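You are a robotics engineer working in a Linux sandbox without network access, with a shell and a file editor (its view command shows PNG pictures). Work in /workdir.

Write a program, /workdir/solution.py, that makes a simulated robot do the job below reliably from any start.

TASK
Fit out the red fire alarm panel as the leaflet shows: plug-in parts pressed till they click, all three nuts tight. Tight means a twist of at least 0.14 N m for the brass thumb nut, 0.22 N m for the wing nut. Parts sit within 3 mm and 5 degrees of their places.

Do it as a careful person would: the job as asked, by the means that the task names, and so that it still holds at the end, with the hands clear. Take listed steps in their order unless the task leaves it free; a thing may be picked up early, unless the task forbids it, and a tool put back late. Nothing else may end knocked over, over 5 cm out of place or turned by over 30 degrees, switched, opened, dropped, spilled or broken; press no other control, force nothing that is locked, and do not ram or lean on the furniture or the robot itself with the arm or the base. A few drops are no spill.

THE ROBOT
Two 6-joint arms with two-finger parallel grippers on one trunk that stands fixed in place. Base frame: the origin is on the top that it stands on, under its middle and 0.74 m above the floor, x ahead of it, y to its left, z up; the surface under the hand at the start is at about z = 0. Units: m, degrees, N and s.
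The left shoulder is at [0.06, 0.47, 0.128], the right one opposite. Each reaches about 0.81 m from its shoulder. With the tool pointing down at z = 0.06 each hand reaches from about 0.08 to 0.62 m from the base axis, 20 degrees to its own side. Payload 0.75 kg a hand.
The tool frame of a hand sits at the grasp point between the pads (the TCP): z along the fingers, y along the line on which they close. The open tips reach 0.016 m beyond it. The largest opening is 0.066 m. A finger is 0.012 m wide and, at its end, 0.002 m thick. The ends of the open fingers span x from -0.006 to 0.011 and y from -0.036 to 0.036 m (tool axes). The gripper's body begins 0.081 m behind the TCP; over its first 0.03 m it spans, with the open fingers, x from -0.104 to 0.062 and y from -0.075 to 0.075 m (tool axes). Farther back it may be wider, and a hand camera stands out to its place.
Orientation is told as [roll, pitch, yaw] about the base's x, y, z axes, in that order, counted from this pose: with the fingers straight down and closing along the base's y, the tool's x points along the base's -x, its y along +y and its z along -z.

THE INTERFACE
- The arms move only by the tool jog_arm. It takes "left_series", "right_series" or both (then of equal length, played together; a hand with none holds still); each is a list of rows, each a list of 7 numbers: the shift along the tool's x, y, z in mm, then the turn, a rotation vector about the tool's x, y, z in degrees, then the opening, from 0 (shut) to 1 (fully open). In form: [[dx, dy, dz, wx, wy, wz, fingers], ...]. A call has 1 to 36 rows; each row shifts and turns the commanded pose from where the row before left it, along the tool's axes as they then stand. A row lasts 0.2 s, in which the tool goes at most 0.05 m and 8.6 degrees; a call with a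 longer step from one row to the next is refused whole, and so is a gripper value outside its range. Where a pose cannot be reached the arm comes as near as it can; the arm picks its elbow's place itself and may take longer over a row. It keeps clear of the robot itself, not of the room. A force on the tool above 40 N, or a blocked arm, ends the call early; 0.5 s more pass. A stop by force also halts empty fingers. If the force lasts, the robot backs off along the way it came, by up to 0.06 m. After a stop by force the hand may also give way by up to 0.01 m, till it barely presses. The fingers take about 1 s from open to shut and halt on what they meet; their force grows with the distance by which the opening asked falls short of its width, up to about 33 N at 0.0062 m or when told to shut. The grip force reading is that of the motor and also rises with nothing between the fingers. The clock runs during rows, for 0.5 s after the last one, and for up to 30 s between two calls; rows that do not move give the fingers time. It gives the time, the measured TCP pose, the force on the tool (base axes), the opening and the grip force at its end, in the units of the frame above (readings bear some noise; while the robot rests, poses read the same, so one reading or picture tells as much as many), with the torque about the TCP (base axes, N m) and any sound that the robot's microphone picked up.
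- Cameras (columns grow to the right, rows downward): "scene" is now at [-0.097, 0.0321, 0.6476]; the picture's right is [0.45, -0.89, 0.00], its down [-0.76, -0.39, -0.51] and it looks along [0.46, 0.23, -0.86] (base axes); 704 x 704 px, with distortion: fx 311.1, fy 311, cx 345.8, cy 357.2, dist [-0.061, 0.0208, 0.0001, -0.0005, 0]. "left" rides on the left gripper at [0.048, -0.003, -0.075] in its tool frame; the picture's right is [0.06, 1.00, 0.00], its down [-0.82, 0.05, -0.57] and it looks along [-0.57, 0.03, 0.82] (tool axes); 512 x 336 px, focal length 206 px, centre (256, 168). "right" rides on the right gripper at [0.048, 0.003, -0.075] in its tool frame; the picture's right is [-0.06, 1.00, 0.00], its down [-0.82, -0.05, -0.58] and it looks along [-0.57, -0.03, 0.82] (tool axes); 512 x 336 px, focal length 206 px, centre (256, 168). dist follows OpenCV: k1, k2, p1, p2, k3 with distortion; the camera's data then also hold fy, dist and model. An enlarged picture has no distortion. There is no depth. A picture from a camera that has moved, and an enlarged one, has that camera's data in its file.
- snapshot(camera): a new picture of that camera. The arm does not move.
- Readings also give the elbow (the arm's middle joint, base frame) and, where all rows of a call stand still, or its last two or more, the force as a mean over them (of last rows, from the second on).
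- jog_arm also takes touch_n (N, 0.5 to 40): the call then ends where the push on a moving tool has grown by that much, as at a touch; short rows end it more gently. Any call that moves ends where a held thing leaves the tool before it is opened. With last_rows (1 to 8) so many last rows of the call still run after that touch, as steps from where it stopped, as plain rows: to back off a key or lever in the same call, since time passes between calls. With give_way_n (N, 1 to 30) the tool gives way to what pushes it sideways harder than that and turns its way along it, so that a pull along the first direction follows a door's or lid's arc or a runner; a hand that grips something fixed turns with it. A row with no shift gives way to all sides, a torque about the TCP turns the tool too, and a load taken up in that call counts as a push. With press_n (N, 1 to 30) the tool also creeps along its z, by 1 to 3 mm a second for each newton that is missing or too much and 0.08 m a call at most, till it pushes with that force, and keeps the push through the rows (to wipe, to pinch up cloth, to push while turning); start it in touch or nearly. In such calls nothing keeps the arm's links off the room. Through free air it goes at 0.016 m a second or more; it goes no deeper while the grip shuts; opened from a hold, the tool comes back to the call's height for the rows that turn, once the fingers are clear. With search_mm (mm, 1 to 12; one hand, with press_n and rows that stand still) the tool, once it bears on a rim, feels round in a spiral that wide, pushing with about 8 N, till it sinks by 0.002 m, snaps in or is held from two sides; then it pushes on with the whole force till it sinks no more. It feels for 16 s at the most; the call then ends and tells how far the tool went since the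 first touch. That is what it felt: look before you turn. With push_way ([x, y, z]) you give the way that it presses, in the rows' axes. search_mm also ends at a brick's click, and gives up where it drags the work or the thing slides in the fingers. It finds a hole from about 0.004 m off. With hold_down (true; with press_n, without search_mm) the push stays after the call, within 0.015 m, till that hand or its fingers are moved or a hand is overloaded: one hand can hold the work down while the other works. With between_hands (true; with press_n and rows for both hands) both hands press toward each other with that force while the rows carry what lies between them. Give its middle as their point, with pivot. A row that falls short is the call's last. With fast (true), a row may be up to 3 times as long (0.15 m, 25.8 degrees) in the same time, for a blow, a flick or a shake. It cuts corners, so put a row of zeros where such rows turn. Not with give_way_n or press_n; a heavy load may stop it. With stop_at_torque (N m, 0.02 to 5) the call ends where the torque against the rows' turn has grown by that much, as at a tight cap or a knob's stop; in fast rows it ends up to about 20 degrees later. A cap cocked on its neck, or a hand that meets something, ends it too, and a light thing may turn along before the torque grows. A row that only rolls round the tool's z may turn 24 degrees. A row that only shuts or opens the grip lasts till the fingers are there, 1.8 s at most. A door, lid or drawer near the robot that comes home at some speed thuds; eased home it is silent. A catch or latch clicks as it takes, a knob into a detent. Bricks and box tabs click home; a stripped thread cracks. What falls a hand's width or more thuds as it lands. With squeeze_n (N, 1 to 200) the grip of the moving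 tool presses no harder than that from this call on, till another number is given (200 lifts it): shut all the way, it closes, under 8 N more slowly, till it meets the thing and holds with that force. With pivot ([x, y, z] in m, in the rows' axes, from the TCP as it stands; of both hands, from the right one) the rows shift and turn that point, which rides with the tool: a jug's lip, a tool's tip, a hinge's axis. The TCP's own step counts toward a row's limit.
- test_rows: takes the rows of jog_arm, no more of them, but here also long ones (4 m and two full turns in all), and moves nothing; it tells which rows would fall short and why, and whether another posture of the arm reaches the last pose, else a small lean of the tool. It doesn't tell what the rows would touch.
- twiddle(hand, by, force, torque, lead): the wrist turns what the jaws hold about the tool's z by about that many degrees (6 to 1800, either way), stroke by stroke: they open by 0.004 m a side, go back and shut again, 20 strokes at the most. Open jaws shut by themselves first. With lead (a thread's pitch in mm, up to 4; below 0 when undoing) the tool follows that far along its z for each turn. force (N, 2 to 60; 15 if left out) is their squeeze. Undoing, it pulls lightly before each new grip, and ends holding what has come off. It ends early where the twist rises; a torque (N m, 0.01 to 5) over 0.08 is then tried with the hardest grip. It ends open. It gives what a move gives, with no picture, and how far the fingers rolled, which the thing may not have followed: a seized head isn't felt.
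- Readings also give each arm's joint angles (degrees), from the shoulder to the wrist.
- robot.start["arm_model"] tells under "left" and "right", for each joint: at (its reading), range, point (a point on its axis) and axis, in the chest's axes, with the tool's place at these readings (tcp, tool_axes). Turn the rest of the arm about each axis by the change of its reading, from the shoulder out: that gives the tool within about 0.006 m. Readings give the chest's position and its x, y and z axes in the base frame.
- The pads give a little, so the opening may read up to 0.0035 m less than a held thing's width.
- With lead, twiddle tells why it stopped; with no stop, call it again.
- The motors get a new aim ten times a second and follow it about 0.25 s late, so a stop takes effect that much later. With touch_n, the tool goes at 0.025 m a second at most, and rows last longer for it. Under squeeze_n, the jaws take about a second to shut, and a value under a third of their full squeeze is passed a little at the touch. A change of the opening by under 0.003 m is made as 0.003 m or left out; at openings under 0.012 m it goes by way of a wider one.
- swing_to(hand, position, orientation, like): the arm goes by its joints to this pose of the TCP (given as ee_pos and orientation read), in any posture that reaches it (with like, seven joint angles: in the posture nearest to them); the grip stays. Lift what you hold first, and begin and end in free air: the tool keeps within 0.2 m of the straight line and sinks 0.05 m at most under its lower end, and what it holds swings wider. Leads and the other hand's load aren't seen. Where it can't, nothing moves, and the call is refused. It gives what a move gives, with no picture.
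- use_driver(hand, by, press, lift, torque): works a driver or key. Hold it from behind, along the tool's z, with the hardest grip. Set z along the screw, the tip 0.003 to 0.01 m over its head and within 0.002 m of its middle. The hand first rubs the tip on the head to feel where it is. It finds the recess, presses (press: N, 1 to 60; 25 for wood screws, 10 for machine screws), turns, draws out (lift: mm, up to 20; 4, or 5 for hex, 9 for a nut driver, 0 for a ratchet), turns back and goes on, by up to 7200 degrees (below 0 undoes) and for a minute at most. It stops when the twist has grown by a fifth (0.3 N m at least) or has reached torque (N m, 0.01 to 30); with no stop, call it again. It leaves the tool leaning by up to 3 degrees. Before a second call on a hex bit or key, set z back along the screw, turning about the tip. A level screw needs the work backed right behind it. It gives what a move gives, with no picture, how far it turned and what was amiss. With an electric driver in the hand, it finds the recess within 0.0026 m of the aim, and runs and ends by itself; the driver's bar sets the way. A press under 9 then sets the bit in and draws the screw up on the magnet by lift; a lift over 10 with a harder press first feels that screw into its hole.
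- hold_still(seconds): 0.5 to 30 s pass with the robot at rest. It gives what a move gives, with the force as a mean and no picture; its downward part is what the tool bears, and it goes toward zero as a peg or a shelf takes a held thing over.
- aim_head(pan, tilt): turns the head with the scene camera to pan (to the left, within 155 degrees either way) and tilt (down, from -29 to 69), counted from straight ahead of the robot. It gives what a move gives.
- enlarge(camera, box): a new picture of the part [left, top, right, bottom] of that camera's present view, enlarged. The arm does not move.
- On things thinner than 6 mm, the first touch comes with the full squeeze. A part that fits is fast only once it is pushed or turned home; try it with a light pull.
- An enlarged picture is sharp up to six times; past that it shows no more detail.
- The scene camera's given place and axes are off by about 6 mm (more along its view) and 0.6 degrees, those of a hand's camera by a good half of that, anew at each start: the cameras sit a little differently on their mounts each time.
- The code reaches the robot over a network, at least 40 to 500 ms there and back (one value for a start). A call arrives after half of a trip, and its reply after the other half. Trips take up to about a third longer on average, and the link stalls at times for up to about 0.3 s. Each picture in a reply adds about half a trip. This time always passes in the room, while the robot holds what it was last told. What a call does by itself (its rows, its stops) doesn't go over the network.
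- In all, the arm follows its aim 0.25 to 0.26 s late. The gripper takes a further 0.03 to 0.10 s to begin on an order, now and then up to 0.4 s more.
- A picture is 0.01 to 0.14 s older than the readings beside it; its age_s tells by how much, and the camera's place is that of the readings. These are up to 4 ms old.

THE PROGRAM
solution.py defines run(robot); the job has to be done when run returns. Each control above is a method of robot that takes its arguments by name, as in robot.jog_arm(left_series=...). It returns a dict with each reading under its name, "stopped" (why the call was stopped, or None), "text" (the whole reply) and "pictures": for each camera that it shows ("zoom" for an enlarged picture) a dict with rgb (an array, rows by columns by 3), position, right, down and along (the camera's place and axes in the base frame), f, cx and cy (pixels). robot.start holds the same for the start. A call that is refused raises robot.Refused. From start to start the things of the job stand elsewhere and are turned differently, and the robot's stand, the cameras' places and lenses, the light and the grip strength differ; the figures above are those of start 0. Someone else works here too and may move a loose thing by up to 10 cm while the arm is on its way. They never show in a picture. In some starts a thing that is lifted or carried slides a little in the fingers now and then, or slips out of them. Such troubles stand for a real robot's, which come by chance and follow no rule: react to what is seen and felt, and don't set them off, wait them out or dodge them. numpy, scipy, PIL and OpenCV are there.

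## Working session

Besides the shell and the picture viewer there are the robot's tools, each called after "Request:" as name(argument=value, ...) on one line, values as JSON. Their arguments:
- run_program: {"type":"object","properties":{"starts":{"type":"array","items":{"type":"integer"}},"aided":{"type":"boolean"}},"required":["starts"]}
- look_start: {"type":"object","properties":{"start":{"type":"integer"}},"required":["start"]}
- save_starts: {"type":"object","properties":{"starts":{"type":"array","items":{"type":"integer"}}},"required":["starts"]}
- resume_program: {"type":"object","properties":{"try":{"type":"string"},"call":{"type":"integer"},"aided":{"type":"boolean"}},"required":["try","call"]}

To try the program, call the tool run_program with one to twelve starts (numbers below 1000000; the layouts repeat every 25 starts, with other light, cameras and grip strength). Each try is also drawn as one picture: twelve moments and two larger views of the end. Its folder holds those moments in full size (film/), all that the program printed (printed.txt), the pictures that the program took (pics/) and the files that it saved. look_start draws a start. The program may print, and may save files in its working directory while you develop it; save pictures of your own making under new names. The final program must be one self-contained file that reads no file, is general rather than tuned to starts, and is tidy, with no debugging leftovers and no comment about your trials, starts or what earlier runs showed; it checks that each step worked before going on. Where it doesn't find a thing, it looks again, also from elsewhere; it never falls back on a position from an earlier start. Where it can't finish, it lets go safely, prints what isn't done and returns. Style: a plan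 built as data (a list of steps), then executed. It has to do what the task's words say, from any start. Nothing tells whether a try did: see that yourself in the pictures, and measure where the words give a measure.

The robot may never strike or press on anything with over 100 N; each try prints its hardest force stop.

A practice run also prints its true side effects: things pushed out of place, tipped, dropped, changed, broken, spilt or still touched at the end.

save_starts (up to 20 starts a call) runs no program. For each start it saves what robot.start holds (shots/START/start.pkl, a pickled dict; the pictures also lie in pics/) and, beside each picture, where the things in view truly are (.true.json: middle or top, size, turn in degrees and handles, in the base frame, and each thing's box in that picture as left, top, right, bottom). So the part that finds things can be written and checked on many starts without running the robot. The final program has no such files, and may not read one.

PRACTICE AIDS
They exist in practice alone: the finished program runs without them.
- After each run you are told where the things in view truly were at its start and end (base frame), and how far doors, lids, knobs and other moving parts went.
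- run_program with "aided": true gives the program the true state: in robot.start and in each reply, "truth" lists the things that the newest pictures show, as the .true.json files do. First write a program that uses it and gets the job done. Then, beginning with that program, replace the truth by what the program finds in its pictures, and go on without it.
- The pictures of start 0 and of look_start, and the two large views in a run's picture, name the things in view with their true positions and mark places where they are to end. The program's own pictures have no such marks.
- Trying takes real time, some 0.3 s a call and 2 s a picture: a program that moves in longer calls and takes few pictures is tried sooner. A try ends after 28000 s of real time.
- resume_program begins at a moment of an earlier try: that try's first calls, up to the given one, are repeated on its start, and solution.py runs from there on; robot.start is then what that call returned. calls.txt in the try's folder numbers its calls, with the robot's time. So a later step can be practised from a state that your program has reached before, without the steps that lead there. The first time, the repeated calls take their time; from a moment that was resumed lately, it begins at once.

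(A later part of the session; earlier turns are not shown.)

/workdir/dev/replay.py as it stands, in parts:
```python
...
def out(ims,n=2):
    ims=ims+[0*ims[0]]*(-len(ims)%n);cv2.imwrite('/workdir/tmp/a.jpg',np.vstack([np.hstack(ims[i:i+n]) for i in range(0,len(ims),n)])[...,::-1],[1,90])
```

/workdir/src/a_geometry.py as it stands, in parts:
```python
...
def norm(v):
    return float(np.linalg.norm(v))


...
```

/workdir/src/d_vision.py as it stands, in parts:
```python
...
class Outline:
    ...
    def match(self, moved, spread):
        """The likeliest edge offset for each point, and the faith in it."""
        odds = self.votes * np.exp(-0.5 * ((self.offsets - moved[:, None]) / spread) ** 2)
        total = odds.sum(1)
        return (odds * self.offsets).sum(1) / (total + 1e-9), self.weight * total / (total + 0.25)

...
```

```bash
cd /workdir && awk '/STEP 19/{f=1} f' runs/018_start0/trace.txt | grep -v "swing\| n=" | cut -c1-170 | sed -n '91,200p'
```

```text
 * pick
  sight #123 [0.71, 0.71, 0.71, 0.7] [-1.  -0.8 -0.   0.  -0.1  0.3] at [139.3 -59.3   9.1] low 0.0
  sight #124 [0.63, 0.61] [ 0.  -0.1  0.1 -0.  -0.  -0.1] at [139.3 -59.5   9.3] low 0.2
   grip 0 -> 34.7 33.0 moved [ 0.   0.1 -1.3 -0.   0.  -0. ] 
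  held #125 [0.53, 0.43, 0.43, 0.43, 0.42, 0.43] [ 0.4 -0.2 -0.3  0.3 -0.6 -0.2] o=34.7
 route wing nut l seat  cost 0.7 w=35.5 cpu 84
 * insert
  held #126 [0.64] [ 0.   0.   0.1 -0.4  0.8 -0.1] o=34.7
  panel #126 [(0.65, 329), (0.65, 303)] [-0.6  0.3  0.8 -0.   0.  -0.1]
  held #127 [0.65] [ 0.1  0.  -0.1 -0.2  0.2 -0.1] o=34.7
  panel #127 [(0.66, 551), (0.65, 533)] [ 0.1  0.   0.3 -0.1  0.1 -0. ]
  held #128 [0.62] [ 0.1  0.  -0.6  0.1  0.4  0.2] o=34.7
  entered h 6.5 tilt 1
  let go [-0.8  0.1  0.  -0.2  0.1 -0.4]
   grip 42 -> 42.6 0.1 moved [-0.1 -0.2  0.   0.1 -0.   0. ] 
 * tighten
  panel #129 [(0.74, 164), (0.93, 16)] [ 0.6  0.  -0.2 -0.  -0.   0. ]
  seated #129 [0.62] [ 0.  -0.5  6.2] -0.4 lean [0.3]
   roll 0.5 q6=-124.7 tw=0.07 lag=0.4 o=42.6 d=[ 0.1 -0.   0.1] 
   grip 0 -> 13.9 33.4 moved [-1.3 -0.2 -1.1 -0.   0.2 -0. ] 
   roll 289.1 q6=164.1 tw=0.08 lag=0.7 o=13.9 d=[-0.  -0.2 -0.8] 
   grip 43 -> 42.9 0.1 moved [ 0.1 -0.1  0.2 -0.1  0.   0. ] 
  panel #130 [(0.43, 272), (0.54, 208)] [ 2.8 -0.8 -0.1  0.1 -0.   0.2]
  seated #130 [0.62] [-1.3  0.5  6.4] 0.3 lean [0.4]
   roll -180.6 q6=-15.6 tw=0.06 lag=-0.9 o=42.9 d=[0.2 0.1 0. ] 
   grip 0 -> 13.9 33.2 moved [ 0.4  0.  -0.4  0.   0.1  0. ] 
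   roll 180.8 q6=164.2 tw=0.04 lag=0.3 o=13.9 d=[-4.6  1.4 -0.8] 
   grip 43 -> 42.9 0.0 moved [ 0.2 -0.   0.2 -0.  -0.1 -0. ] 
  panel #131 [(0.55, 317), (0.51, 209)] [ 1.  -0.   3.1  0.   0.4 -0. ]
  seated #131 [0.66] [-1.4  0.3  4.4] 3.8 lean [0.3]
   roll -183.8 q6=-18.7 tw=0.02 lag=-0.8 o=42.9 d=[ 0.2 -0.5  0.3] 
   grip 0 -> 2.0 33.2 moved [ 0.8 -0.5  1.1 -0.2 -0.3 -0. ] 
   grip 43 -> 43.2 0.0 moved [ 1.  -0.4  0.1 -0.1 -0.2  0.1] 
TROUBLE the fingers missed the wing nut #131 [0.66]
 * recover
 * tighten
  panel #132 [(0.44, 351), (0.39, 315)] [-1.   1.3 -0.4  0.   0.  -0.1]
  seated #132 [0.66] [-2.6 -0.5  0.4] -0.3 lean [0.6]
   roll 0.2 q6=-19.5 tw=0.05 lag=0.3 o=43.2 d=[ 0.  -0.2  0.3] 
   grip 0 -> 13.9 33.0 moved [-0.5  0.3 -1.   0.1  0.1 -0. ] 
   roll 180.0 q6=160.3 tw=0.05 lag=0.3 o=13.2 d=[-3.3  0.6 -2.6] 
   roll 4.4 q6=164.4 tw=0.09 lag=0.5 o=13.2 d=[ 0.   0.1 -0.3] 
   grip 43 -> 43.2 0.0 moved [-0.1  0.  -0.  -0.  -0.  -0. ] 
  panel #133 [(0.56, 269), (0.52, 220)] [ 1.1 -1.1  0.6 -0.1  0.1 -0. ]
TROUBLE the wing nut is not in its seat #133 [0.27, 0.59, 0.55, 0.59]
 * recover
FAILED 19
```

```bash
cd /workdir && cat dev/show.py; python3 dev/show.py 018_start0 70 72 74 78 80 104
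```

```text
"""show.py RUN idx [idx..] [RUN idx..]; idx suffix: b=before state, n=no overlay; -> tmp/a.jpg"""
exec(open('/workdir/dev/lib.py').read())
KINDS={k.name:k for k in list(globals().values()) if isinstance(k,Kind)}
def bodies(p,key):
    out=[]
    for n,T,h,g,f in p.get(key,p['before']):
        if h==p['side'] and h: out.append((KINDS[n].shape,p['tool']@g))
        elif T is not None and not h and n not in('leaflet',): out.append((KINDS[n].shape,T))
    return out
def picture(p,mode=''):
    v=view_of(p);B=[] if 'n' in mode else [b for b in bodies(p,'before' if 'b' in mode else 'after') if v.inside(v.pixels(apply(b[1],b[0].points))).any()]
    im=draw(v,B,1);return cv2.resize(im,(512,336)) if im.shape[0]!=336 and 's' not in mode else im
if __name__=='__main__':
    ims=[]
    for a in sys.argv[1:]:
        if 'start' in a: L=load(a);continue
        i=int(a.rstrip('bns'));im=picture(L[i],a);cv2.putText(im,a+' '+L[i].get('tag',''),(4,14),0,.5,(255,255,0));ims.append(im)
    n=2 if len(ims)<5 else 3;ims+=[0*ims[0]]*(-len(ims)%n)
    cv2.imwrite('/workdir/tmp/a.jpg',np.vstack([np.hstack(ims[i:i+n]) for i in range(0,len(ims),n)])[...,::-1],[1,90])
```

View /workdir/tmp/a.jpg

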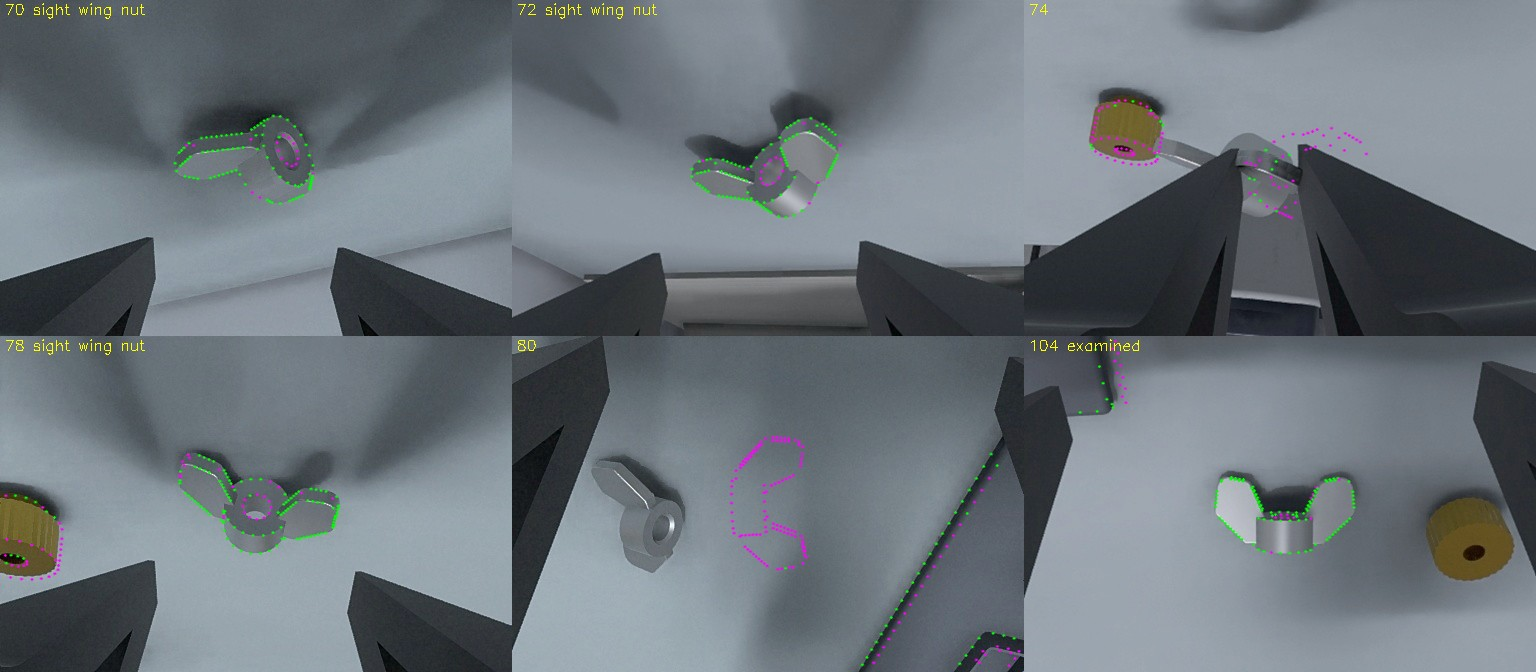

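```bash
cd /workdir && python3 dev/show.py 018_start0 129 130 131 132 133 018_start6 77
```

```text
(no output)
```

View /workdir/tmp/a.jpg

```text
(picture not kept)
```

```bash
cd /workdir && sed -n 95,287p src/d_vision.py
```

```text
            outside = (shape.planes[..., :3] @ eye + shape.planes[..., 3])[solid]
            rate = np.einsum("ijk,ik->ij", shape.planes[solid, :, :3], rays[ray] @ T[:3, :3])
            reach = -outside / np.where(np.abs(rate) < 1e-9, 1e-9, rate)
            entering = np.where(rate <= -1e-9, reach, -9.0)
            face, near = entering.argmax(1), entering.max(1)
            hit = (near < np.where(rate > -1e-9, reach, 9.0).min(1)) & (near > 0) & (near < depth[ray])
            order = np.flatnonzero(hit)[np.argsort(-near[hit])]
            ray, solid = ray[order], solid[order]
            depth[ray], which[ray], part[ray] = near[order], number, solid
            colour[ray] = shape.colours[solid, face[order]]
            normal[ray] = shape.planes[solid, face[order], :3] @ T[:3, :3].T
        return depth, which, part, colour, normal

    @functools.lru_cache(maxsize=2)
    def slope(self, scale):
        """The edge maps at a reduced size."""
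        small = cv2.resize(self.tones, None, fx=1 / scale, fy=1 / scale, interpolation=cv2.INTER_AREA)
        return edge_maps(small, 0.012 + 2.5 * self.grain / scale)


class Outline:
    """The edge points of a shape that a view should show, with the change of colour across each."""

    def __init__(self, view, shape, T, others=(), most=700):
        R = T[:3, :3]
        eye = apply(inverse(T), view.T[:3, 3])
        sight = unit(eye - shape.points)
        front_a, front_b = (sight * shape.face_a).sum(1) > 0, (sight * shape.face_b).sum(1) > 0
        bend = (shape.face_a * shape.face_b).sum(1)
        points = apply(T, shape.points)
        pixels = view.pixels(points)
        wanted = (front_a ^ front_b) | (front_a & front_b & (bend < 0.9))
        wanted &= view.inside(pixels) & (view.depth(points) > 0.02) & (np.abs((sight * shape.along).sum(1)) < 0.97)
        index = np.flatnonzero(wanted)
        if len(index) > 2 * most:
            index = index[np.linspace(0, len(index) - 1, 2 * most).astype(int)]
        points, pixels = points[index], pixels[index]
        along = unit(view.pixels(points + shape.along[index] @ R.T * 1e-4) - pixels)
        across = np.c_[-along[:, 1], along[:, 0]]
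        bodies = [(shape, T), *others, *view.screens]
        probes = np.vstack([pixels - 1.3 * across, pixels + 1.3 * across, pixels])
        depth, which, part, colour, normal = (a.reshape(3, len(index), *a.shape[1:]) for a in view.cast(probes, bodies))
        own = view.depth(points)
        depth = np.where((which == 0) & (part == shape.owner[index]), own, depth)
        shown = (depth[2] > own - 0.4 * MM) & (depth[:2] > own * (1 - 8 / view.f) - MM).all(0)
        shown &= (which <= len(others)).all(0)
        shades = tone(colour * (0.62 + 0.38 * np.clip(normal[..., 2:], -0.5, 1)))
        change = shades[1] - shades[0]
        bare = (which[:2] < 0).any(0)
        hue = shades - shades.mean(2, keepdims=True)
        change[bare] = (hue[1] - hue[0])[bare]
        shown &= bare | (np.abs(change).max(1) > 0.01) | ((normal[0] * normal[1]).sum(1) < 0.9)
        shown &= (which[:2] >= 0).any(0)
        index = index[shown]
        outward = unit(shape.face_a[index] + shape.face_b[index])
        limb = unit(np.cross(sight[index], shape.along[index]))
        limb *= np.sign((limb * outward).sum(1))[:, None]
        bulge = np.where((front_a ^ front_b)[index, None], limb, outward)
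        inward = (shape.face_a[index] + shape.face_b[index]) / np.maximum(1 + bend[index, None], 0.5)
        self.index = index
        self.points = apply(T, shape.points[index] + shape.bevel[index, None] * (bulge - inward))
        self.pixels, self.across, self.change = view.pixels(self.points), across[shown], change[shown]
        self.weight = np.where(bare | (np.abs(change).max(1) > 0.2), 1.0, 0.6)[shown]
        self.view = view

    def measure(self, reach):
        """Finds the picture's edges across each point, up to so many pixels away."""
        view = self.view
        steps = np.arange(-reach - 2, reach + 3.0)
        line = self.pixels[:, None] + steps[:, None] * self.across[:, None]
        side = 1.5 * self.across[:, None, ::-1] * (1, -1)
        profile = sum(view.sample(view.tones, line + k * side) for k in (-1, 0, 1)) / 3
        slope = (profile[:, 2:] - profile[:, :-2]) / 2
        size = np.linalg.norm(slope, axis=2)
        before, here, after = size[:, :-2], size[:, 1:-1], size[:, 2:]
        peak = (here > before) & (here >= after)
        self.offsets = steps[2:-2] + np.clip(0.5 * (after - before) / np.maximum(2 * here - before - after, 1e-6), -1, 1)
        agree = (slope[:, 1:-1] * unit(self.change)[:, None]).sum(2) / (here + 1e-6)
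        hue = self.change - self.change.mean(1, keepdims=True)
        despite_glare = (slope[:, 1:-1] * unit(hue)[:, None]).sum(2) / (0.35 * here + 0.01)
        agree = np.where(np.linalg.norm(hue, axis=1, keepdims=True) > 0.3, np.maximum(agree, despite_glare), agree)
        trust = 0.95 * np.minimum(np.linalg.norm(self.change, axis=1) / 0.7, 1)[:, None]
        clear = here ** 2 / (here ** 2 + (0.006 + 2 * view.grain) ** 2) * (0.6 + 0.4 * here / (here + 0.1))
        self.votes = peak * clear * (1 - trust * np.clip(0.6 - agree, 0, 1))

    def rates(self, about):
        """Pixels across the edge for each of the six parts of a step of the shape."""
        view = self.view
        flat = (self.pixels - view.centre) / view.f
        push = np.c_[self.across, -(flat * self.across).sum(1)] @ view.T[:3, :3].T
        push *= (view.f / view.depth(self.points))[:, None]
        return np.c_[push, np.cross(self.points - about, push)]

    def match(self, moved, spread):
        """The likeliest edge offset for each point, and the faith in it."""
        odds = self.votes * np.exp(-0.5 * ((self.offsets - moved[:, None]) / spread) ** 2)
        total = odds.sum(1)
        return (odds * self.offsets).sum(1) / (total + 1e-9), self.weight * total / (total + 0.25)

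    def agreement(self, moved, spread=1.0):
        return (self.votes * np.exp(-0.5 * ((self.offsets - moved[:, None]) / spread) ** 2)).max(1)


def doubt(position, angle, axes=None):
    """The stiffness that holds a fit to its guess, from the likely errors along and about each axis."""
    stiffness = np.diag(1 / np.r_[np.broadcast_to(position, 3), np.broadcast_to(angle, 3)] ** 2)
    frame = np.kron(np.eye(2), np.eye(3) if axes is None else axes[:3, :3])
    return frame @ stiffness @ frame.T


class Fit:
    """A pose found in pictures: score is the share of the expected edges that are there."""

    def __init__(self, T, score=0.0, count=0, stiffness=None):
        self.T, self.score, self.count, self.stiffness = T, score, count, stiffness


def refine(views, shape, T, stiffness, others=(), spreads=(3.0, 1.5, 0.9), guess=None):
    """Moves a shape (or one shape for each view) till its edges lie on those of the views."""
    guess = T if guess is None else guess
    shapes = shape if isinstance(shape, list) else [shape] * len(views)
    fit = Fit(T)
    for spread in spreads:
        outlines = [o for o in (Outline(v, s, T, others) for v, s in zip(views, shapes)) if len(o.points)]
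        if sum(len(o.points) for o in outlines) < 8:
            return Fit(T)
        for outline in outlines:
            outline.measure(int(2.5 * spread + 2))
        rates = [o.rates(T[:3, 3]) for o in outlines]
        step, away = np.zeros(6), difference(T, guess)
        for _ in range(5):
            seen, pull = np.zeros((6, 6)), -stiffness @ away
            for outline, J in zip(outlines, rates):
                offset, faith = outline.match(J @ step, spread)
                faith = faith / (0.5 + spread) ** 2
                seen, pull = seen + (J.T * faith) @ J, pull + J.T @ (faith * offset)
            step = np.linalg.solve(seen + stiffness, pull)
        T = nudged(T, step)
        weights = np.concatenate([o.weight for o in outlines])
        agree = np.concatenate([o.agreement(J @ step) for o, J in zip(outlines, rates)])
        fit = Fit(T, float(agree @ weights / weights.sum()), len(weights), seen)
    return fit


def search(view, shape, poses, reach, others=(), grain=0.7 * MM, keep=3, level=True):
    """Slides each pose over the view by up to reach; gives the best few as (score, pose)."""
    found = []
    for T in poses:
        middle = apply(T, shape.middle)
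        size = view.f / max(float(view.depth(middle)), 0.02)
        scale = int(np.clip(round(grain * size), 1, 10))
        outline = Outline(view, shape, T, others, most=160)
        if len(outline.points) < 8:
            continue
        maps = view.slope(scale)
        span = max(1, int(reach * size / scale))
        spots = np.rint((outline.pixels + 0.5) / scale - 0.5).astype(int)
        ways = np.rint(np.arctan2(outline.across[:, 1], outline.across[:, 0]) * 8 / math.pi).astype(int) % 8
        total = np.zeros((2 * span + 1, 2 * span + 1), np.float32)
        height, width = maps[0].shape
        for (u, v), way, weight in zip(spots, ways, outline.weight):
            left, top = max(u - span, 0), max(v - span, 0)
            patch = maps[way][top:min(v + span + 1, height), left:min(u + span + 1, width)]
            top, left = top - v + span, left - u + span
            total[top:top + patch.shape[0], left:left + patch.shape[1]] += np.float32(weight) * patch
        total /= outline.weight.sum()
        for _ in range(min(keep, 2)):
            v, u = np.unravel_index(total.argmax(), total.shape)
            pixel = view.pixels(middle) + scale * np.array([u - span, v - span])
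            there = view.on_level(pixel, middle[2]) if level else view.T[:3, 3] + view.rays(pixel) * view.depth(middle)
            found.append((float(total[v, u]), pose(there - middle) @ T))
            total[max(v - 3, 0):v + 4, max(u - 3, 0):u + 4] = 0
    return sorted(found, key=lambda f: -f[0])[:keep]


def mark_evidence(view, marked, T, others):
    """Above nothing where a view shows the marks that a block in this pose would show, below where it lacks them."""
    corners = view.pixels(apply(T, marked.boxes[0]))
    pixels = np.stack(np.meshgrid(*np.linspace(corners.min(0), corners.max(0), 70).T), -1).reshape(-1, 2)
    pixels = pixels[view.inside(pixels)]
    depth, which, part, colour, normal = view.cast(pixels, [(marked, T), *others, *view.screens])
    odd = (part > 0) & (colour != marked.colours[0, 0]).any(1)
    local = apply(inverse(T), view.T[:3, 3] + view.rays(pixels) * depth[:, None])
    inner = (which == 0) & ((np.abs(local - marked.middle) > marked.size / 2 - 1.3 * MM).sum(1) < 2)
    tones, evidence = view.sample(view.tones, pixels), 0.0
    for face in (T[:3, 2], -T[:3, 1]):
        marks, plain = (inner & (normal @ face > 0.9) & wanted for wanted in (odd, part == 0))
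        if min(marks.sum(), plain.sum()) > 15:
            oddness = np.linalg.norm(tones - np.median(tones[plain], axis=0), axis=1)
            evidence += np.clip(oddness[marks].mean() - 0.6 * oddness[plain].mean() - 0.1, -0.1, 0.1) * min(marks.sum() / 60, 1)
    return evidence
```

```bash
cd /workdir && cat > tmp/pan.py <<'EOF'
import re,sys,glob,numpy as np
for f in sorted(glob.glob(f'runs/{sys.argv[1]}_start*/trace.txt')):
    step='';out=[];n=0
    for l in open(f):
        if l.startswith('STEP'): step=l.split()[1]
        m=re.match(r'  panel (#\d+) (\[.*\]) \[(.*)\]',l)
        if m:
            n+=1;d=np.array(m[3].split(),float)
            if np.linalg.norm(d[:3])>float(sys.argv[2]): out.append(f'{step}{m[1]} {[s for s,_ in eval(m[2])]} {d[:3]}')
    print(f.split('/')[1],n,'; '.join(out))
EOF
python3 tmp/pan.py 018 1.7; cat dev/replay.py
```

```text
018_start0 16 18#63 [0.59, 0.74] [ 1.2 -1.2 -0.2]; 19#130 [0.43, 0.54] [ 2.8 -0.8 -0.1]; 19#131 [0.55, 0.51] [ 1.  -0.   3.1]
018_start1 27 1#58 [0.71, 0.46] [-0.9 -1.7 -1. ]
018_start10 6 
018_start11 23 
018_start2 26 19#88 [0.35, 0.35, 0.33, 0.39] [ 2.3 -0.2 -0.2]; 19#89 [0.4, 0.48, 0.46, 0.39] [ 0.6 -1.4  2.2]; 19#91 [0.58, 0.63] [-1.2  1.3 -2.5]; 19#93 [0.38, 0.38, 0.38, 0.39] [ 2.  -0.9  2.3]; 19#94 [0.42, 0.42, 0.43, 0.33] [ 0.4 -1.5  0.7]
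018_start3 24 
018_start4 18 
018_start5 24 
018_start6 23 
018_start7 12 
018_start8 25 
018_start9 9 
exec(open('/workdir/dev/show.py').read().split("if __name__")[0])
FITS=[];_refine=refine
def refine(*a,**k): FITS.append(_refine(*a,**k));return FITS[-1]
U=np.r_[[1000]*3,[1/DEG]*3]
class FakeArm:
    def __init__(s,p): s.p=p;s.side=p['side'];s.tool=p['tool'];s.opening=p['opening']
    def look(s,*a,**k): return view_of(s.p)
    def holds(s,*a): return True
def job_at(p,key='before'):
    J=Job.__new__(Job);J.things=[];A=FakeArm(p)
    for n,T,h,g,f in p[key]:
        t=Thing(KINDS[n]);t.T,t.holder,t.grasp,t.fitted=T,(A if h else None),g,f;t.width=(p['opening'] or 0)/MM+1;t.gripped=g;t.votes=np.zeros(4) if h or f else None;J.things.append(t)
    J.case,J.board=J.of_kind(CASE)[0],J.of_kind(BOARD)[0];FITS.clear();J.stale=False
    return J,A
def central(J,p):
    v=view_of(p);return min([t for t in placed(J.things) if not t.fitted and t.kind not in(MAT,REST)],key=lambda t:norm(v.pixels(t.middle)-v.centre))
def out(ims,n=2):
    ims=ims+[0*ims[0]]*(-len(ims)%n);cv2.imwrite('/workdir/tmp/a.jpg',np.vstack([np.hstack(ims[i:i+n]) for i in range(0,len(ims),n)])[...,::-1],[1,90])
```

```bash
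cd /workdir && awk '/STEP 19/{f=1} f' runs/018_start2/trace.txt | grep -v "swing\| n=\|roll 1.5\|grip 4" | cut -c1-150 | sed -n '1,200p' | awk '/tighten/{g=1} g' | head -90
```

```text
 * tighten
  panel #87 [(0.71, 165), (0.88, 16)] [ 0.6 -0.  -0.1  0.   0.  -0.1]
  seated #87 [0.63] [-0.1 -0.7  6.5] 0.1 lean [0.2]
   roll -0.1 q6=-136.6 tw=-0.00 lag=-0.1 o=42.5 d=[ 0.1 -0.   0.1] 
   grip 0 -> 13.9 32.6 moved [ 0.   0.1 -1.   0.1  0.1 -0. ] 
   roll 301.2 q6=163.8 tw=0.07 lag=0.7 o=13.9 d=[-0.9 -0.4 -0.8] 
  panel #88 [(0.35, 249), (0.35, 249), (0.33, 242), (0.39, 179)] [ 2.3 -0.2 -0.2  0.1  0.   0.4]
  seated #88 [0.62] [-1.  -0.4  6.6] -0.5 lean [0.3]
   roll -179.7 q6=-15.5 tw=-0.01 lag=-0.4 o=42.8 d=[ 0.1 -0.  -0. ] 
   grip 0 -> 13.6 33.0 moved [ 0.6 -0.3 -0.1  0.2  0.1 -0.1] 
   roll 180.5 q6=163.9 tw=0.11 lag=0.7 o=13.6 d=[-4.6  2.9 -0.6] 
  panel #89 [(0.4, 330), (0.48, 273), (0.46, 282), (0.39, 198)] [ 0.6 -1.4  2.2 -0.1  0.3 -0.7]
  seated #89 [0.63] [-0.8  0.5  5.2] 3.9 lean [0.2]
   roll -184.1 q6=-19.5 tw=-0.02 lag=-0.6 o=42.5 d=[0.2 0.1 0.2] 
   grip 0 -> 12.7 33.1 moved [-0.3  0.3  0.4  0.3  0.1 -0.4] 
   !! stopped in row 9 (left hand): the held thing left the tool; the commanded pose is now the measured one [] [279.  218.5  99.9] [-48.7   0.3 115.4
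   roll 184.1 q6=101.4 tw=-0.05 lag=0.0 o=0.0 d=[-1.1 -2.2  0.9] 
   roll 54.8 q6=164.5 tw=-0.03 lag=0.7 o=0.0 d=[-0.7 -0.6 -0. ] 
  panel #90 [(0.43, 264), (0.36, 204)] [ 0.6 -1.   1.2  0.   0.1  0.2]
  seated #90 [0.16, 0.46, 0.45, 0.44] [-1.   1.3  4.4] 75.2 lean [0.1, 0.0, 0.0, 0.0]
   roll -255.8 q6=-90.7 tw=0.03 lag=-0.6 o=9.0 d=[-6.2 -2.3  1.1] 
TROUBLE the fingers did not get round the wing nut #90 [0.16, 0.46, 0.45, 0.44]
 * recover
 * tighten
  panel #91 [(0.58, 275), (0.63, 132)] [-1.2  1.3 -2.5 -0.2  0.   0.1]
  seated #91 [0.28, 0.55, 0.57, 0.57] [-1.  -0.9  5.4] 91.4 lean [0.2, 0.2, 0.2, 0.2]
   roll 88.0 q6=-3.7 tw=-0.02 lag=0.7 o=43.4 d=[-1.1 -0.3  0.9] 
   grip 0 -> 13.6 33.0 moved [ 1.3  1.  -0.5  0.  -0.3  0.4] 
   roll 167.9 q6=163.9 tw=0.07 lag=1.0 o=13.6 d=[-2.7  2.3 -0.8] 
  panel #92 [(0.37, 254), (0.41, 254), (0.36, 250), (0.25, 187)] [ 0.9  0.3 -0.9 -0.  -0.1  0.1]
  seated #92 [0.64] [-0.2 -1.   5.3] 1.1 lean [0.1]
   roll -180.4 q6=-15.8 tw=-0.02 lag=-0.7 o=42.8 d=[-0.3 -0.3  0.1] 
   grip 0 -> 13.9 33.1 moved [ 0.  -0.8 -0.  -0.  -0.1 -0. ] 
   roll 181.2 q6=164.1 tw=-0.04 lag=0.6 o=13.3 d=[-3.3  2.2 -1. ] 
  panel #93 [(0.38, 307), (0.38, 307), (0.38, 308), (0.39, 180)] [ 2.  -0.9  2.3 -0.   0.3 -0.2]
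  seated #93 [0.49, 0.41, 0.51, 0.53] [-1.4 -0.5  4.5] 18.9 lean [0.3, 0.2, 0.3, 0.2]
   roll -198.9 q6=-34.0 tw=-0.06 lag=-0.8 o=43.1 d=[ 0.2 -0.   0.1] 
   grip 0 -> 13.6 33.3 moved [ 1.  -0.1  0.8  0.1 -0.3 -0. ] 
   roll 199.2 q6=163.8 tw=0.09 lag=0.7 o=13.0 d=[-6.3  2.5 -0.6] 
  panel #94 [(0.42, 337), (0.42, 336), (0.43, 335), (0.33, 215)] [ 0.4 -1.5  0.7 -0.   0.1  0.1]
  seated #94 [0.3, 0.42, 0.48, 0.51] [-1.9  0.8  3. ] 23.1 lean [0.1, 0.4, 0.3, 0.2]
   roll -203.3 q6=-38.9 tw=-0.02 lag=-0.6 o=42.8 d=[0.5 0.2 0.4] 
   grip 0 -> 13.6 33.3 moved [ 1.5  1.4 -1.   0.3 -0.   0. ] 
   roll 203.9 q6=164.0 tw=0.04 lag=0.6 o=13.0 d=[-6.2  1.7 -1.3] 
  panel #95 [(0.45, 312), (0.38, 199)] [ 0.2 -0.4  0.4 -0.1 -0.   0.1]
  seated #95 [0.21, 0.45, 0.49, 0.35] [-2.4  1.4  1.4] 21.8 lean [0.2, 0.2, 0.1, 0.3]
   roll -202.0 q6=-37.0 tw=-0.04 lag=-0.9 o=42.8 d=[-0.5  0.3  0.3] 
   grip 0 -> 13.6 32.5 moved [ 2.3  0.2  0.3 -0.2 -0.4 -0. ] 
   roll 180.0 q6=142.0 tw=0.05 lag=0.2 o=13.6 d=[-8.5  1.4 -1.8] 
   roll 22.6 q6=164.2 tw=0.10 lag=0.7 o=13.0 d=[1.8 0.4 0.1] 
  panel #96 [(0.44, 307), (0.35, 196)] [ 0.1  0.2  0.1 -0.1  0.   0.1]
  seated #96 [0.26, 0.53, 0.49, 0.26] [-2.4  1.2  0.7] 22.1 lean [0.3, 0.1, 0.2, 0.1]
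   roll -201.9 q6=-37.0 tw=-0.03 lag=-0.6 o=42.8 d=[ 0.  -0.2 -0. ] 
   grip 0 -> 13.6 33.3 moved [ 0.4  0.7 -0.1 -0.1  0.2  0. ] 
   roll 180.0 q6=142.2 tw=0.07 lag=0.5 o=13.6 d=[-5.7  0.9 -1.8] 
   roll 22.4 q6=164.6 tw=0.09 lag=0.5 o=13.0 d=[ 1.1  0.4 -0.6] 
  panel #97 [(0.46, 302), (0.38, 193)] [ 0.  -0.5  0.1  0.  -0.  -0.1]
  seated #97 [0.19, 0.49, 0.5, 0.43] [-2.3  1.8  0.3] 20.9 lean [0.1, 0.3, 0.1, 0.3]
   roll -201.1 q6=-35.6 tw=-0.08 lag=-0.5 o=43.1 d=[ 0.8 -0.8  0.2] 
   grip 0 -> 13.6 33.2 moved [ 0.5 -0.6  0.3 -0.1 -0.2 -0.2] 
   roll 180.0 q6=143.5 tw=0.05 lag=0.3 o=13.6 d=[-7.2  1.5 -1.3] 
   roll 21.2 q6=164.5 tw=0.06 lag=0.5 o=13.3 d=[ 1.7  0.6 -0.1] 
  panel #98 [(0.45, 310), (0.34, 198)] [ 0.1  0.1 -0.4  0.  -0.1  0. ]
  seated #98 [0.48, 0.58, 0.46, 0.58] [-2.3  1.8 -0.5] 10.6 lean [0.2, 0.2, 0.2, 0.1]
   roll -190.7 q6=-25.1 tw=-0.06 lag=-0.8 o=43.4 d=[ 0.3 -0.5  0.5] 
   grip 0 -> 13.6 32.8 moved [ 0.5 -0.4  0.1 -0.1 -0.2  0.4] 
   roll 180.0 q6=153.6 tw=0.09 lag=0.5 o=13.6 d=[-6.   2.4 -1. ] 
   roll 11.0 q6=165.0 tw=0.04 lag=0.1 o=13.6 d=[ 0.3  0.3 -0.2] 
  panel #99 [(0.47, 303), (0.39, 192)] [-0.2 -0.1  0.2  0.1 -0.1 -0. ]
  seated #99 [0.58] [-1.   1.   1.3] 3.3 lean [0.2]
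   roll -183.3 q6=-17.6 tw=-0.07 lag=-0.7 o=42.5 d=[ 0.4 -0.3  0.2] 
   grip 0 -> 12.7 32.9 moved [ 0.8  0.3  0.3  0.1 -0.3  0.3] 
   !! stopped in row 14 (left hand): the torque grew by the amount asked; the commanded pose is now the measured one [] [278.7 214.8  95.8] [-49.    1
   roll 180.0 q6=42.9 tw=-0.06 lag=0.0 o=5.3 d=[-4.6 -3.4  0.5] 
   !! stopped in row 13 (left hand): the torque grew by the amount asked; the commanded pose is now the measured one [] [273.4 218.   95.9] [-49.1   0
   roll 113.5 q6=104.6 tw=-0.12 lag=0.0 o=5.3 d=[-4.3  3.   0. ] 
   roll 52.3 q6=164.1 tw=0.19 lag=1.9 o=5.3 d=[ 1.4  4.6 -0.1] 
  panel #100 [(0.44, 336), (0.33, 214)] [ 0.4 -0.3 -0.2 -0.  -0.  -0.1]
  seated #100 [0.5] [-0.9  1.3  1. ] 8.9 lean [0.1]
   roll -188.6 q6=-23.7 tw=0.01 lag=-0.8 o=43.1 d=[ 0.1 -0.4  0.4] 
   grip 0 -> 13.0 33.3 moved [ 0.2 -0.2  0.1 -0.  -0.1  0.1] 
   !! stopped in row 25 (left hand): the torque grew by the amount asked; the commanded pose is now the measured one [] [274.7 217.6  92.7] [-49.1   1
   roll 180.0 q6=96.0 tw=-0.06 lag=0.0 o=13.0 d=[-9.1 -1.1 -1. ] 
   roll 60.7 q6=164.6 tw=0.16 lag=1.0 o=13.0 d=[ 0.4  5.1 -0. ] 
  panel #101 [(0.43, 337), (0.35, 216)] [-0.   0.3  0.3 -0.   0.   0.1]
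  seated #101 [0.22, 0.53, 0.42, 0.24] [-1.9  1.4 -1. ] 23.0 lean [0.1, 0.2, 0.3, 0.1]
   roll -203.0 q6=-37.6 tw=-0.04 lag=-0.7 o=42.8 d=[-0.  -0.5  0.2] 
   grip 0 -> 13.0 32.8 moved [ 1.4  0.9  0.3  0.1 -0.1  0.1] 
   !! stopped in row 22 (left hand): the torque grew by the amount asked; the commanded pose is now the measured one [] [277.4 216.9  92.6] [-48.9   1
   roll 180.0 q6=64.4 tw=-0.14 lag=0.0 o=13.0 d=[-5.5 -3.2 -0.5] 
```

```bash
cd /workdir && for k in 9 5 11 8; do echo == $k; awk '/STEP 19/{f=1} f' runs/018_start$k/trace.txt | awk '/tighten/{exit} 1' | grep -v "swing\| n=\|roll 1.5\|grip 4\| \* \|^ survey\|panel" | cut -c1-140 | head -42; done
```

```text
== 9
STEP 19 wing nut 0.0287s
 route wing nut l seat  cost 4.3 w=35.5 cpu 40
  sight #68 [0.72, 0.72, 0.72, 0.61] [-2.4  2.   2.5 -0.5 -0.2  0.5] at [223.6 -91.7  14.8] low 7.3
 route wing nut l seat  cost 3.9 w=35.5 cpu 40
  sight #69 [0.72, 0.72, 0.72, 0.65] [-0.7 -1.1 -0.7  0.4 -0.2  0.1] at [222.9 -92.8  14.1] low 6.7
  sight #70 [0.69, 0.62] [-0.3  0.1  0.3  0.3  0.1  0.3] at [222.7 -92.7  14.5] low 7.0
   grip 0 -> 0.0 22.5 moved [-1.3 -0.3  0.5  0.   0.  -0.1] 
TROUBLE the fingers missed the wing nut #70 [0.69, 0.62]
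 route wing nut r station  cost 5.0 w=35.5 cpu 42
  sight #72 [0.12, 0.27, 0.29, 0.6, 0.33, 0.33, 0.59, 0.59, 0.3] [ 14.5  -3.8   1.7  -4.2 -33.8  30.2] at [237.1 -96.4  16.2] low 8.1
TROUBLE no way to handle the wing nut #72 [0.33, 0.59, 0.59, 0.3]
 route wing nut l seat  cost inf w=35.5 cpu 53
  sight #84 [0.67, 0.67, 0.67] [ 3.3 -1.5  1.2  3.1  0.8  1.5] at [239.4 -98.9  17.3] low 9.6
TROUBLE no way to handle the wing nut #84 [0.67, 0.67, 0.67]
 route wing nut l seat  cost inf w=35.5 cpu 63
  sight #96 [0.66, 0.66, 0.66] [ 3.9 -1.4 -0.1  1.2  1.   0.2] at [239.5 -98.7  17. ] low 9.4
TROUBLE no way to handle the wing nut #96 [0.66, 0.66, 0.66]
 route wing nut l seat  cost inf w=35.5 cpu 73
  sight #108 [0.66, 0.66, 0.66] [ 4.  -1.1  0.7  1.7  1.4  0.7] at [239.7 -98.3  17.5] low 9.9
TROUBLE no way to handle the wing nut #108 [0.66, 0.66, 0.66]
 route wing nut l seat  cost inf w=35.5 cpu 83
  sight #120 [0.66, 0.66, 0.66] [ 4.  -0.9  0.2  1.4  1.1  0.6] at [239.4 -98.1  17.6] low 10.0
TROUBLE no way to handle the wing nut #120 [0.66, 0.66, 0.66]
FAILED 19
== 5
STEP 19 wing nut 0.0306s
 route wing nut r station  cost 12.2 w=35.5 cpu 35
  sight #81 [0.65, 0.65, 0.65, 0.57] [-0.5 -0.6  1.7  2.4  5.  -1.4] at [ 348.4 -425.3    8.9] low 1.3
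 route wing nut r station askew cost 13.8 w=38.0 cpu 44
  sight #82 [0.72, 0.72, 0.72, 0.63] [-0.5 -0.4  0.3 -0.2 -1.1 -0.2] at [ 348.  -425.7    9.2] low 1.7
  sight #83 [0.59, 0.59, 0.59, 0.56] [ 0.2  0.6 -1.3 -0.2  0.2  0.3] at [ 348.2 -425.1    7.9] low 0.4
   grip 0 -> 34.3 33.3 moved [-1.1  0.8 -0.2  0.2  0.2  0.6] 
 route wing nut r station askew cost 7.3 w=36.0 cpu 46
  let go [ 0.   0.  -0.8 -0.   0.1 -0. ]
 route wing nut r seat  cost 4.6 w=35.5 cpu 46
  sight #87 [0.24, 0.26, 0.25, 0.51, 0.25, 0.26, 0.24, 0.26, 0.38] [ -3.1   0.7   1.  -17.2  -2.    0.6] at [ 156.4 -159.2    8.5] low 0.9
 route wing nut r seat  cost 7.0 w=35.5 cpu 48
  sight #88 [0.67, 0.67, 0.68] [-2.4 -0.2 -1.2 -0.7 -1.7  0.2] at [ 154.  -159.5    7.3] low -0.2
  sight #89 [0.68] [-0.1  0.1  0.  -0.   0.2  0.2] at [ 154.  -159.4    7.4] low -0.1
   grip 0 -> 33.7 32.6 moved [-0.1  0.  -0.2  0.1  0.1  0.1] 
   !! stopped in row 6 (right hand): the held thing left the tool; the commanded pose is now the measured one [] [ 148.7 -165.2   58.2] [102
TROUBLE the right arm was stopped: stopped in row 6 (right hand): the held thing left the tool; the commanded pose is now the measured one #
   grip 0 -> 0.0 17.2 moved [ 0.1  0.   0.   0.1  0.  -0. ] 
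 route wing nut r seat  cost 6.2 w=35.5 cpu 49
  sight #91 [0.18, 0.23, 0.18, 0.56, 0.25, 0.26, 0.24, 0.26, 0.24] [-10.6  -9.   -0.1  13.9 -27.1  41.9] at [ 144.8 -173.4    7.4] low 1.1
 route wing nut r station  cost 14.1 w=35.5 cpu 52
  sight #92 [0.65, 0.66, 0.65] [-0.  -2.   0.  -0.7  0.1 -0.7] at [ 144.8 -175.4    7.4] low 1.1
  sight #93 [0.7] [-0.   0.1 -0.1 -0.1 -0.2 -0.2] at [ 144.8 -175.3    7.3] low 1.0
   grip 0 -> 34.7 32.9 moved [-0.  -0.3 -1.  -0.2  0.   0. ] 
  held #94 [0.59] [ 0.  -0.2  0.6 -0.8 -0.2  0.4] o=34.7
 route wing nut r station  cost 12.4 w=35.5 cpu 55
  held #95 [0.58] [-0.2  0.1 -0.1  0.7 -0.7  0.2] o=34.7
  let go [ 0.   0.   0.6  0.4 -0.   0.3]
 route wing nut l station  cost 9.4 w=35.5 cpu 57
  sight #97 [0.71, 0.7, 0.7] [ 1.2 -1.8 -1.  -0.7 -0.7  0.1] at [162.1  59.3   5.3] low -1.2
TROUBLE no way to handle the wing nut #97 [0.71, 0.7, 0.7]
 route wing nut l station  cost 9.4 w=35.5 cpu 66
  sight #109 [0.66, 0.66, 0.66] [ 0.7 -0.6 -0.2 -0.8 -0.3 -0.3] at [161.9  59.9   5.3] low -1.1
TROUBLE no way to handle the wing nut #109 [0.66, 0.66, 0.66]
 route wing nut l station  cost 9.3 w=35.5 cpu 75
  sight #121 [0.68, 0.68, 0.68] [ 0.6 -0.5 -0.5 -0.7 -0.8  0.2] at [161.9  60.    5. ] low -1.3
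TROUBLE no way to handle the wing nut #121 [0.68, 0.68, 0.68]
 route wing nut l station  cost 9.3 w=35.5 cpu 83
  sight #133 [0.67, 0.67, 0.67] [ 0.5 -0.7  0.1 -0.9 -0.5 -0.1] at [161.9  59.9   5.3] low -1.0
 route wing nut l station  cost 9.8 w=35.5 cpu 85
  sight #134 [0.66, 0.66, 0.66] [-0.5  0.6  0.4  0.9 -0.6  0.6] at [161.4  60.5   5.6] low -0.4
  sight #135 [0.65] [-0.3  0.2  0.3  0.2 -0.1  0.2] at [161.2  60.7   5.9] low -0.1
== 11
STEP 19 wing nut 0.0269s
 route wing nut l seat  cost inf w=35.5 cpu 37
TROUBLE the wing nut is not where it was #70 [0.21, 0.18, 0.19, 0.3]
 route wing nut r station  cost 6.4 w=35.5 cpu 52
  sight #82 [0.65, 0.66, 0.65, 0.57] [ 2.7 -0.3  1.   2.4  5.7 -3.8] at [ 504.2 -174.1    9.8] low 2.2
 route wing nut r station  cost 6.7 w=35.5 cpu 54
  sight #83 [0.47, 0.47, 0.47, 0.47] [-0.7  0.3 -2.2 -0.5  0.5  0.1] at [ 503.5 -173.8    7.6] low 0.0
  sight #84 [0.44, 0.44, 0.44, 0.43] [-0.1  0.   0.  -0.  -0.   0.1] at [ 503.5 -173.8    7.6] low 0.1
   grip 0 -> 34.6 33.1 moved [ 0.2 -0.4 -0.3  0.  -0.   0.1] 
  held #85 [0.5, 0.4, 0.4, 0.4, 0.4, 0.4] [ 0.9  0.2 -1.8 -0.2 -0.4  0.4] o=34.6
 route wing nut r station  cost 6.2 w=35.5 cpu 55
  held #86 [0.32, 0.23, 0.25, 0.23, 0.23, 0.25] [-0.3  0.1  2.3  0.3 -2.9  0.4] o=34.6
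  let go [ 0.   0.   0.1  0.1 -0.  -0.1]
 route wing nut l seat  cost 2.9 w=35.5 cpu 56
  sight #88 [0.65, 0.65, 0.65] [ 2.2 -1.  -0.9 11.6 12.2  0.6] at [  82.4 -159.2    6.6] low -0.9
 route wing nut l seat  cost 5.2 w=35.5 cpu 56
  sight #89 [0.71, 0.71, 0.71] [ 0.7  0.8  0.2  1.   0.3 -0.4] at [  83.2 -158.4    6.8] low -0.7
  sight #90 [0.68] [-0.2 -0.3 -0.3 -0.1  0.2  0. ] at [  82.9 -158.7    6.5] low -1.0
   grip 0 -> 0.0 25.5 moved [ 0.5 -0.3  1.5 -0.  -0.1  0.1] 
TROUBLE the fingers missed the wing nut #90 [0.68]
 route wing nut r station  cost 7.0 w=35.5 cpu 58
TROUBLE the wing nut is not where it was #92 [0.15, 0.21, 0.23, 0.19]
 route wing nut r seat  cost 1.8 w=35.5 cpu 62
  sight #104 [0.55, 0.55, 0.55, 0.53] [ 0.  -0.7  0.1 -1.3  0.6 -0.1] at [  82.9 -182.7    9.1] low 0.0
 route wing nut r seat  cost 1.7 w=35.5 cpu 62
  sight #105 [0.64, 0.64, 0.64, 0.6] [ 0.  -0.   0.  -0.   0.   0.3] at [  82.9 -182.7    9.1] low 0.0
  sight #106 [0.59, 0.59, 0.59, 0.55] [ 0.1  0.1  0.  -0.   0.  -0.1] at [  83.  -182.6    9.2] low 0.1
   grip 0 -> 34.6 33.3 moved [-0.1 -0.6 -1.1 -0.1  0.1  0.1] 
  held #107 [0.67] [ 1.1  0.1 -1.5  0.4  0.   0.4] o=34.6
 route wing nut r seat  cost 2.7 w=35.5 cpu 63
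  held #108 [0.69] [ 0.3  0.1 -0.5 -1.   1.2  0.1] o=34.6
  held #109 [0.67] [-0.2 -0.   0.   0.9 -0.9  0.1] o=34.6
  held #110 [0.72] [-0.   0.1  0.5 -1.5  0.8 -0.6] o=34.6
  entered h 8.5 tilt 30
  let go [ 0.4 -0.3  0.  -1.5 -1.3 -0.1]
== 8
STEP 19 wing nut 0.0247s
 route wing nut l station  cost 6.7 w=35.5 cpu 36
  sight #69 [0.69, 0.69, 0.69, 0.63] [-1.3  1.1  0.8  0.3  1.5 -0.5] at [438.8  81.9   8.4] low 0.9
 route wing nut l station  cost 6.5 w=35.5 cpu 38
  sight #70 [0.61, 0.61, 0.61, 0.56] [ 1.1  0.2 -0.8 -0.3  1.  -0.3] at [439.9  82.1   7.7] low 0.1
  sight #71 [0.59, 0.59, 0.6, 0.56] [ 0.   0.   0.2 -0.  -0.  -0.1] at [439.9  82.1   7.8] low 0.3
   grip 0 -> 34.7 24.9 moved [-0.4  0.4 -1.2  0.3 -0.1 -0.1] 
  held #72 [0.39, 0.28, 0.25, 0.24, 0.3, 0.3] [ 1.2 -0.  -0.8  0.4 -0.2 -0.8] o=34.7
 route wing nut l station  cost 6.2 w=35.5 cpu 39
  held #73 [0.45, 0.34, 0.35, 0.35, 0.33, 0.35] [ 0.1 -0.1 -0.   0.1  0.3  0.2] o=34.7
  let go [ 0.   0.   0.7 -0.1  0.2  0.1]
 route wing nut l seat  cost 2.9 w=35.5 cpu 40
  sight #75 [0.38, 0.48, 0.25, 0.63, 0.32, 0.26, 0.34, 0.47, 0.24] [ 1.4 -3.5  1.5 17.8  5.8  0.2] at [401.1  96.3   9. ] low 1.5
 route wing nut l station  cost 7.1 w=35.5 cpu 42
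  sight #76 [0.62, 0.62, 0.63] [-1.7  0.5 -1.9 -2.8 -0.4  0.2] at [399.4  96.8   7.1] low -0.5
  sight #77 [0.51, 0.51, 0.51] [ 0.3  0.2 -0.2 -0.3 -1.5 -0.6] at [399.7  96.9   7. ] low -0.5
   grip 0 -> 2.0 24.4 moved [-1.5 -1.3  2.7 -0.3 -0.  -0. ] 
TROUBLE the fingers missed the wing nut #77 [0.51, 0.51, 0.51]
 route wing nut l station  cost 7.5 w=35.5 cpu 43
  sight #79 [0.07, 0.13, 0.15, 0.7, 0.7, 0.7, 0.7, 0.7, 0.7, 0.68] [ 25.    5.5   2.2 -96.2  34.1  80.8] at [424.7 102.5   9.1] low 0.0
 route wing nut l seat  cost 1.1 w=35.5 cpu 44
  sight #80 [0.68, 0.68, 0.68, 0.67] [ 0.2 -0.3 -0.   0.   0.1  0.1] at [424.9 102.2   9.1] low 0.0
  sight #81 [0.62, 0.62] [ 0.  -0.1 -0.   0.  -0.   0. ] at [424.9 102.1   9.1] low -0.0
   grip 0 -> 34.7 24.9 moved [ 0.3  0.1 -0.5  0.  -0.   0.2] 
  held #82 [0.65] [ 1.1  0.1 -1.3 -0.3 -0.5 -0.1] o=34.7
 route wing nut l seat  cost 1.0 w=35.5 cpu 45
  held #83 [0.7] [-0.  -0.1 -0.3  0.6 -0.2  0.3] o=34.7
  held #84 [0.63] [ 0.1  0.  -0.2  0.   0.3 -0. ] o=34.7
  held #85 [0.64] [-0.2 -0.   0.5  0.2  0.2  0.1] o=34.7
  entered h 6.9 tilt 15
  let go [-0.5 -0.3 -0.  -0.1 -0.1  0.7]
```

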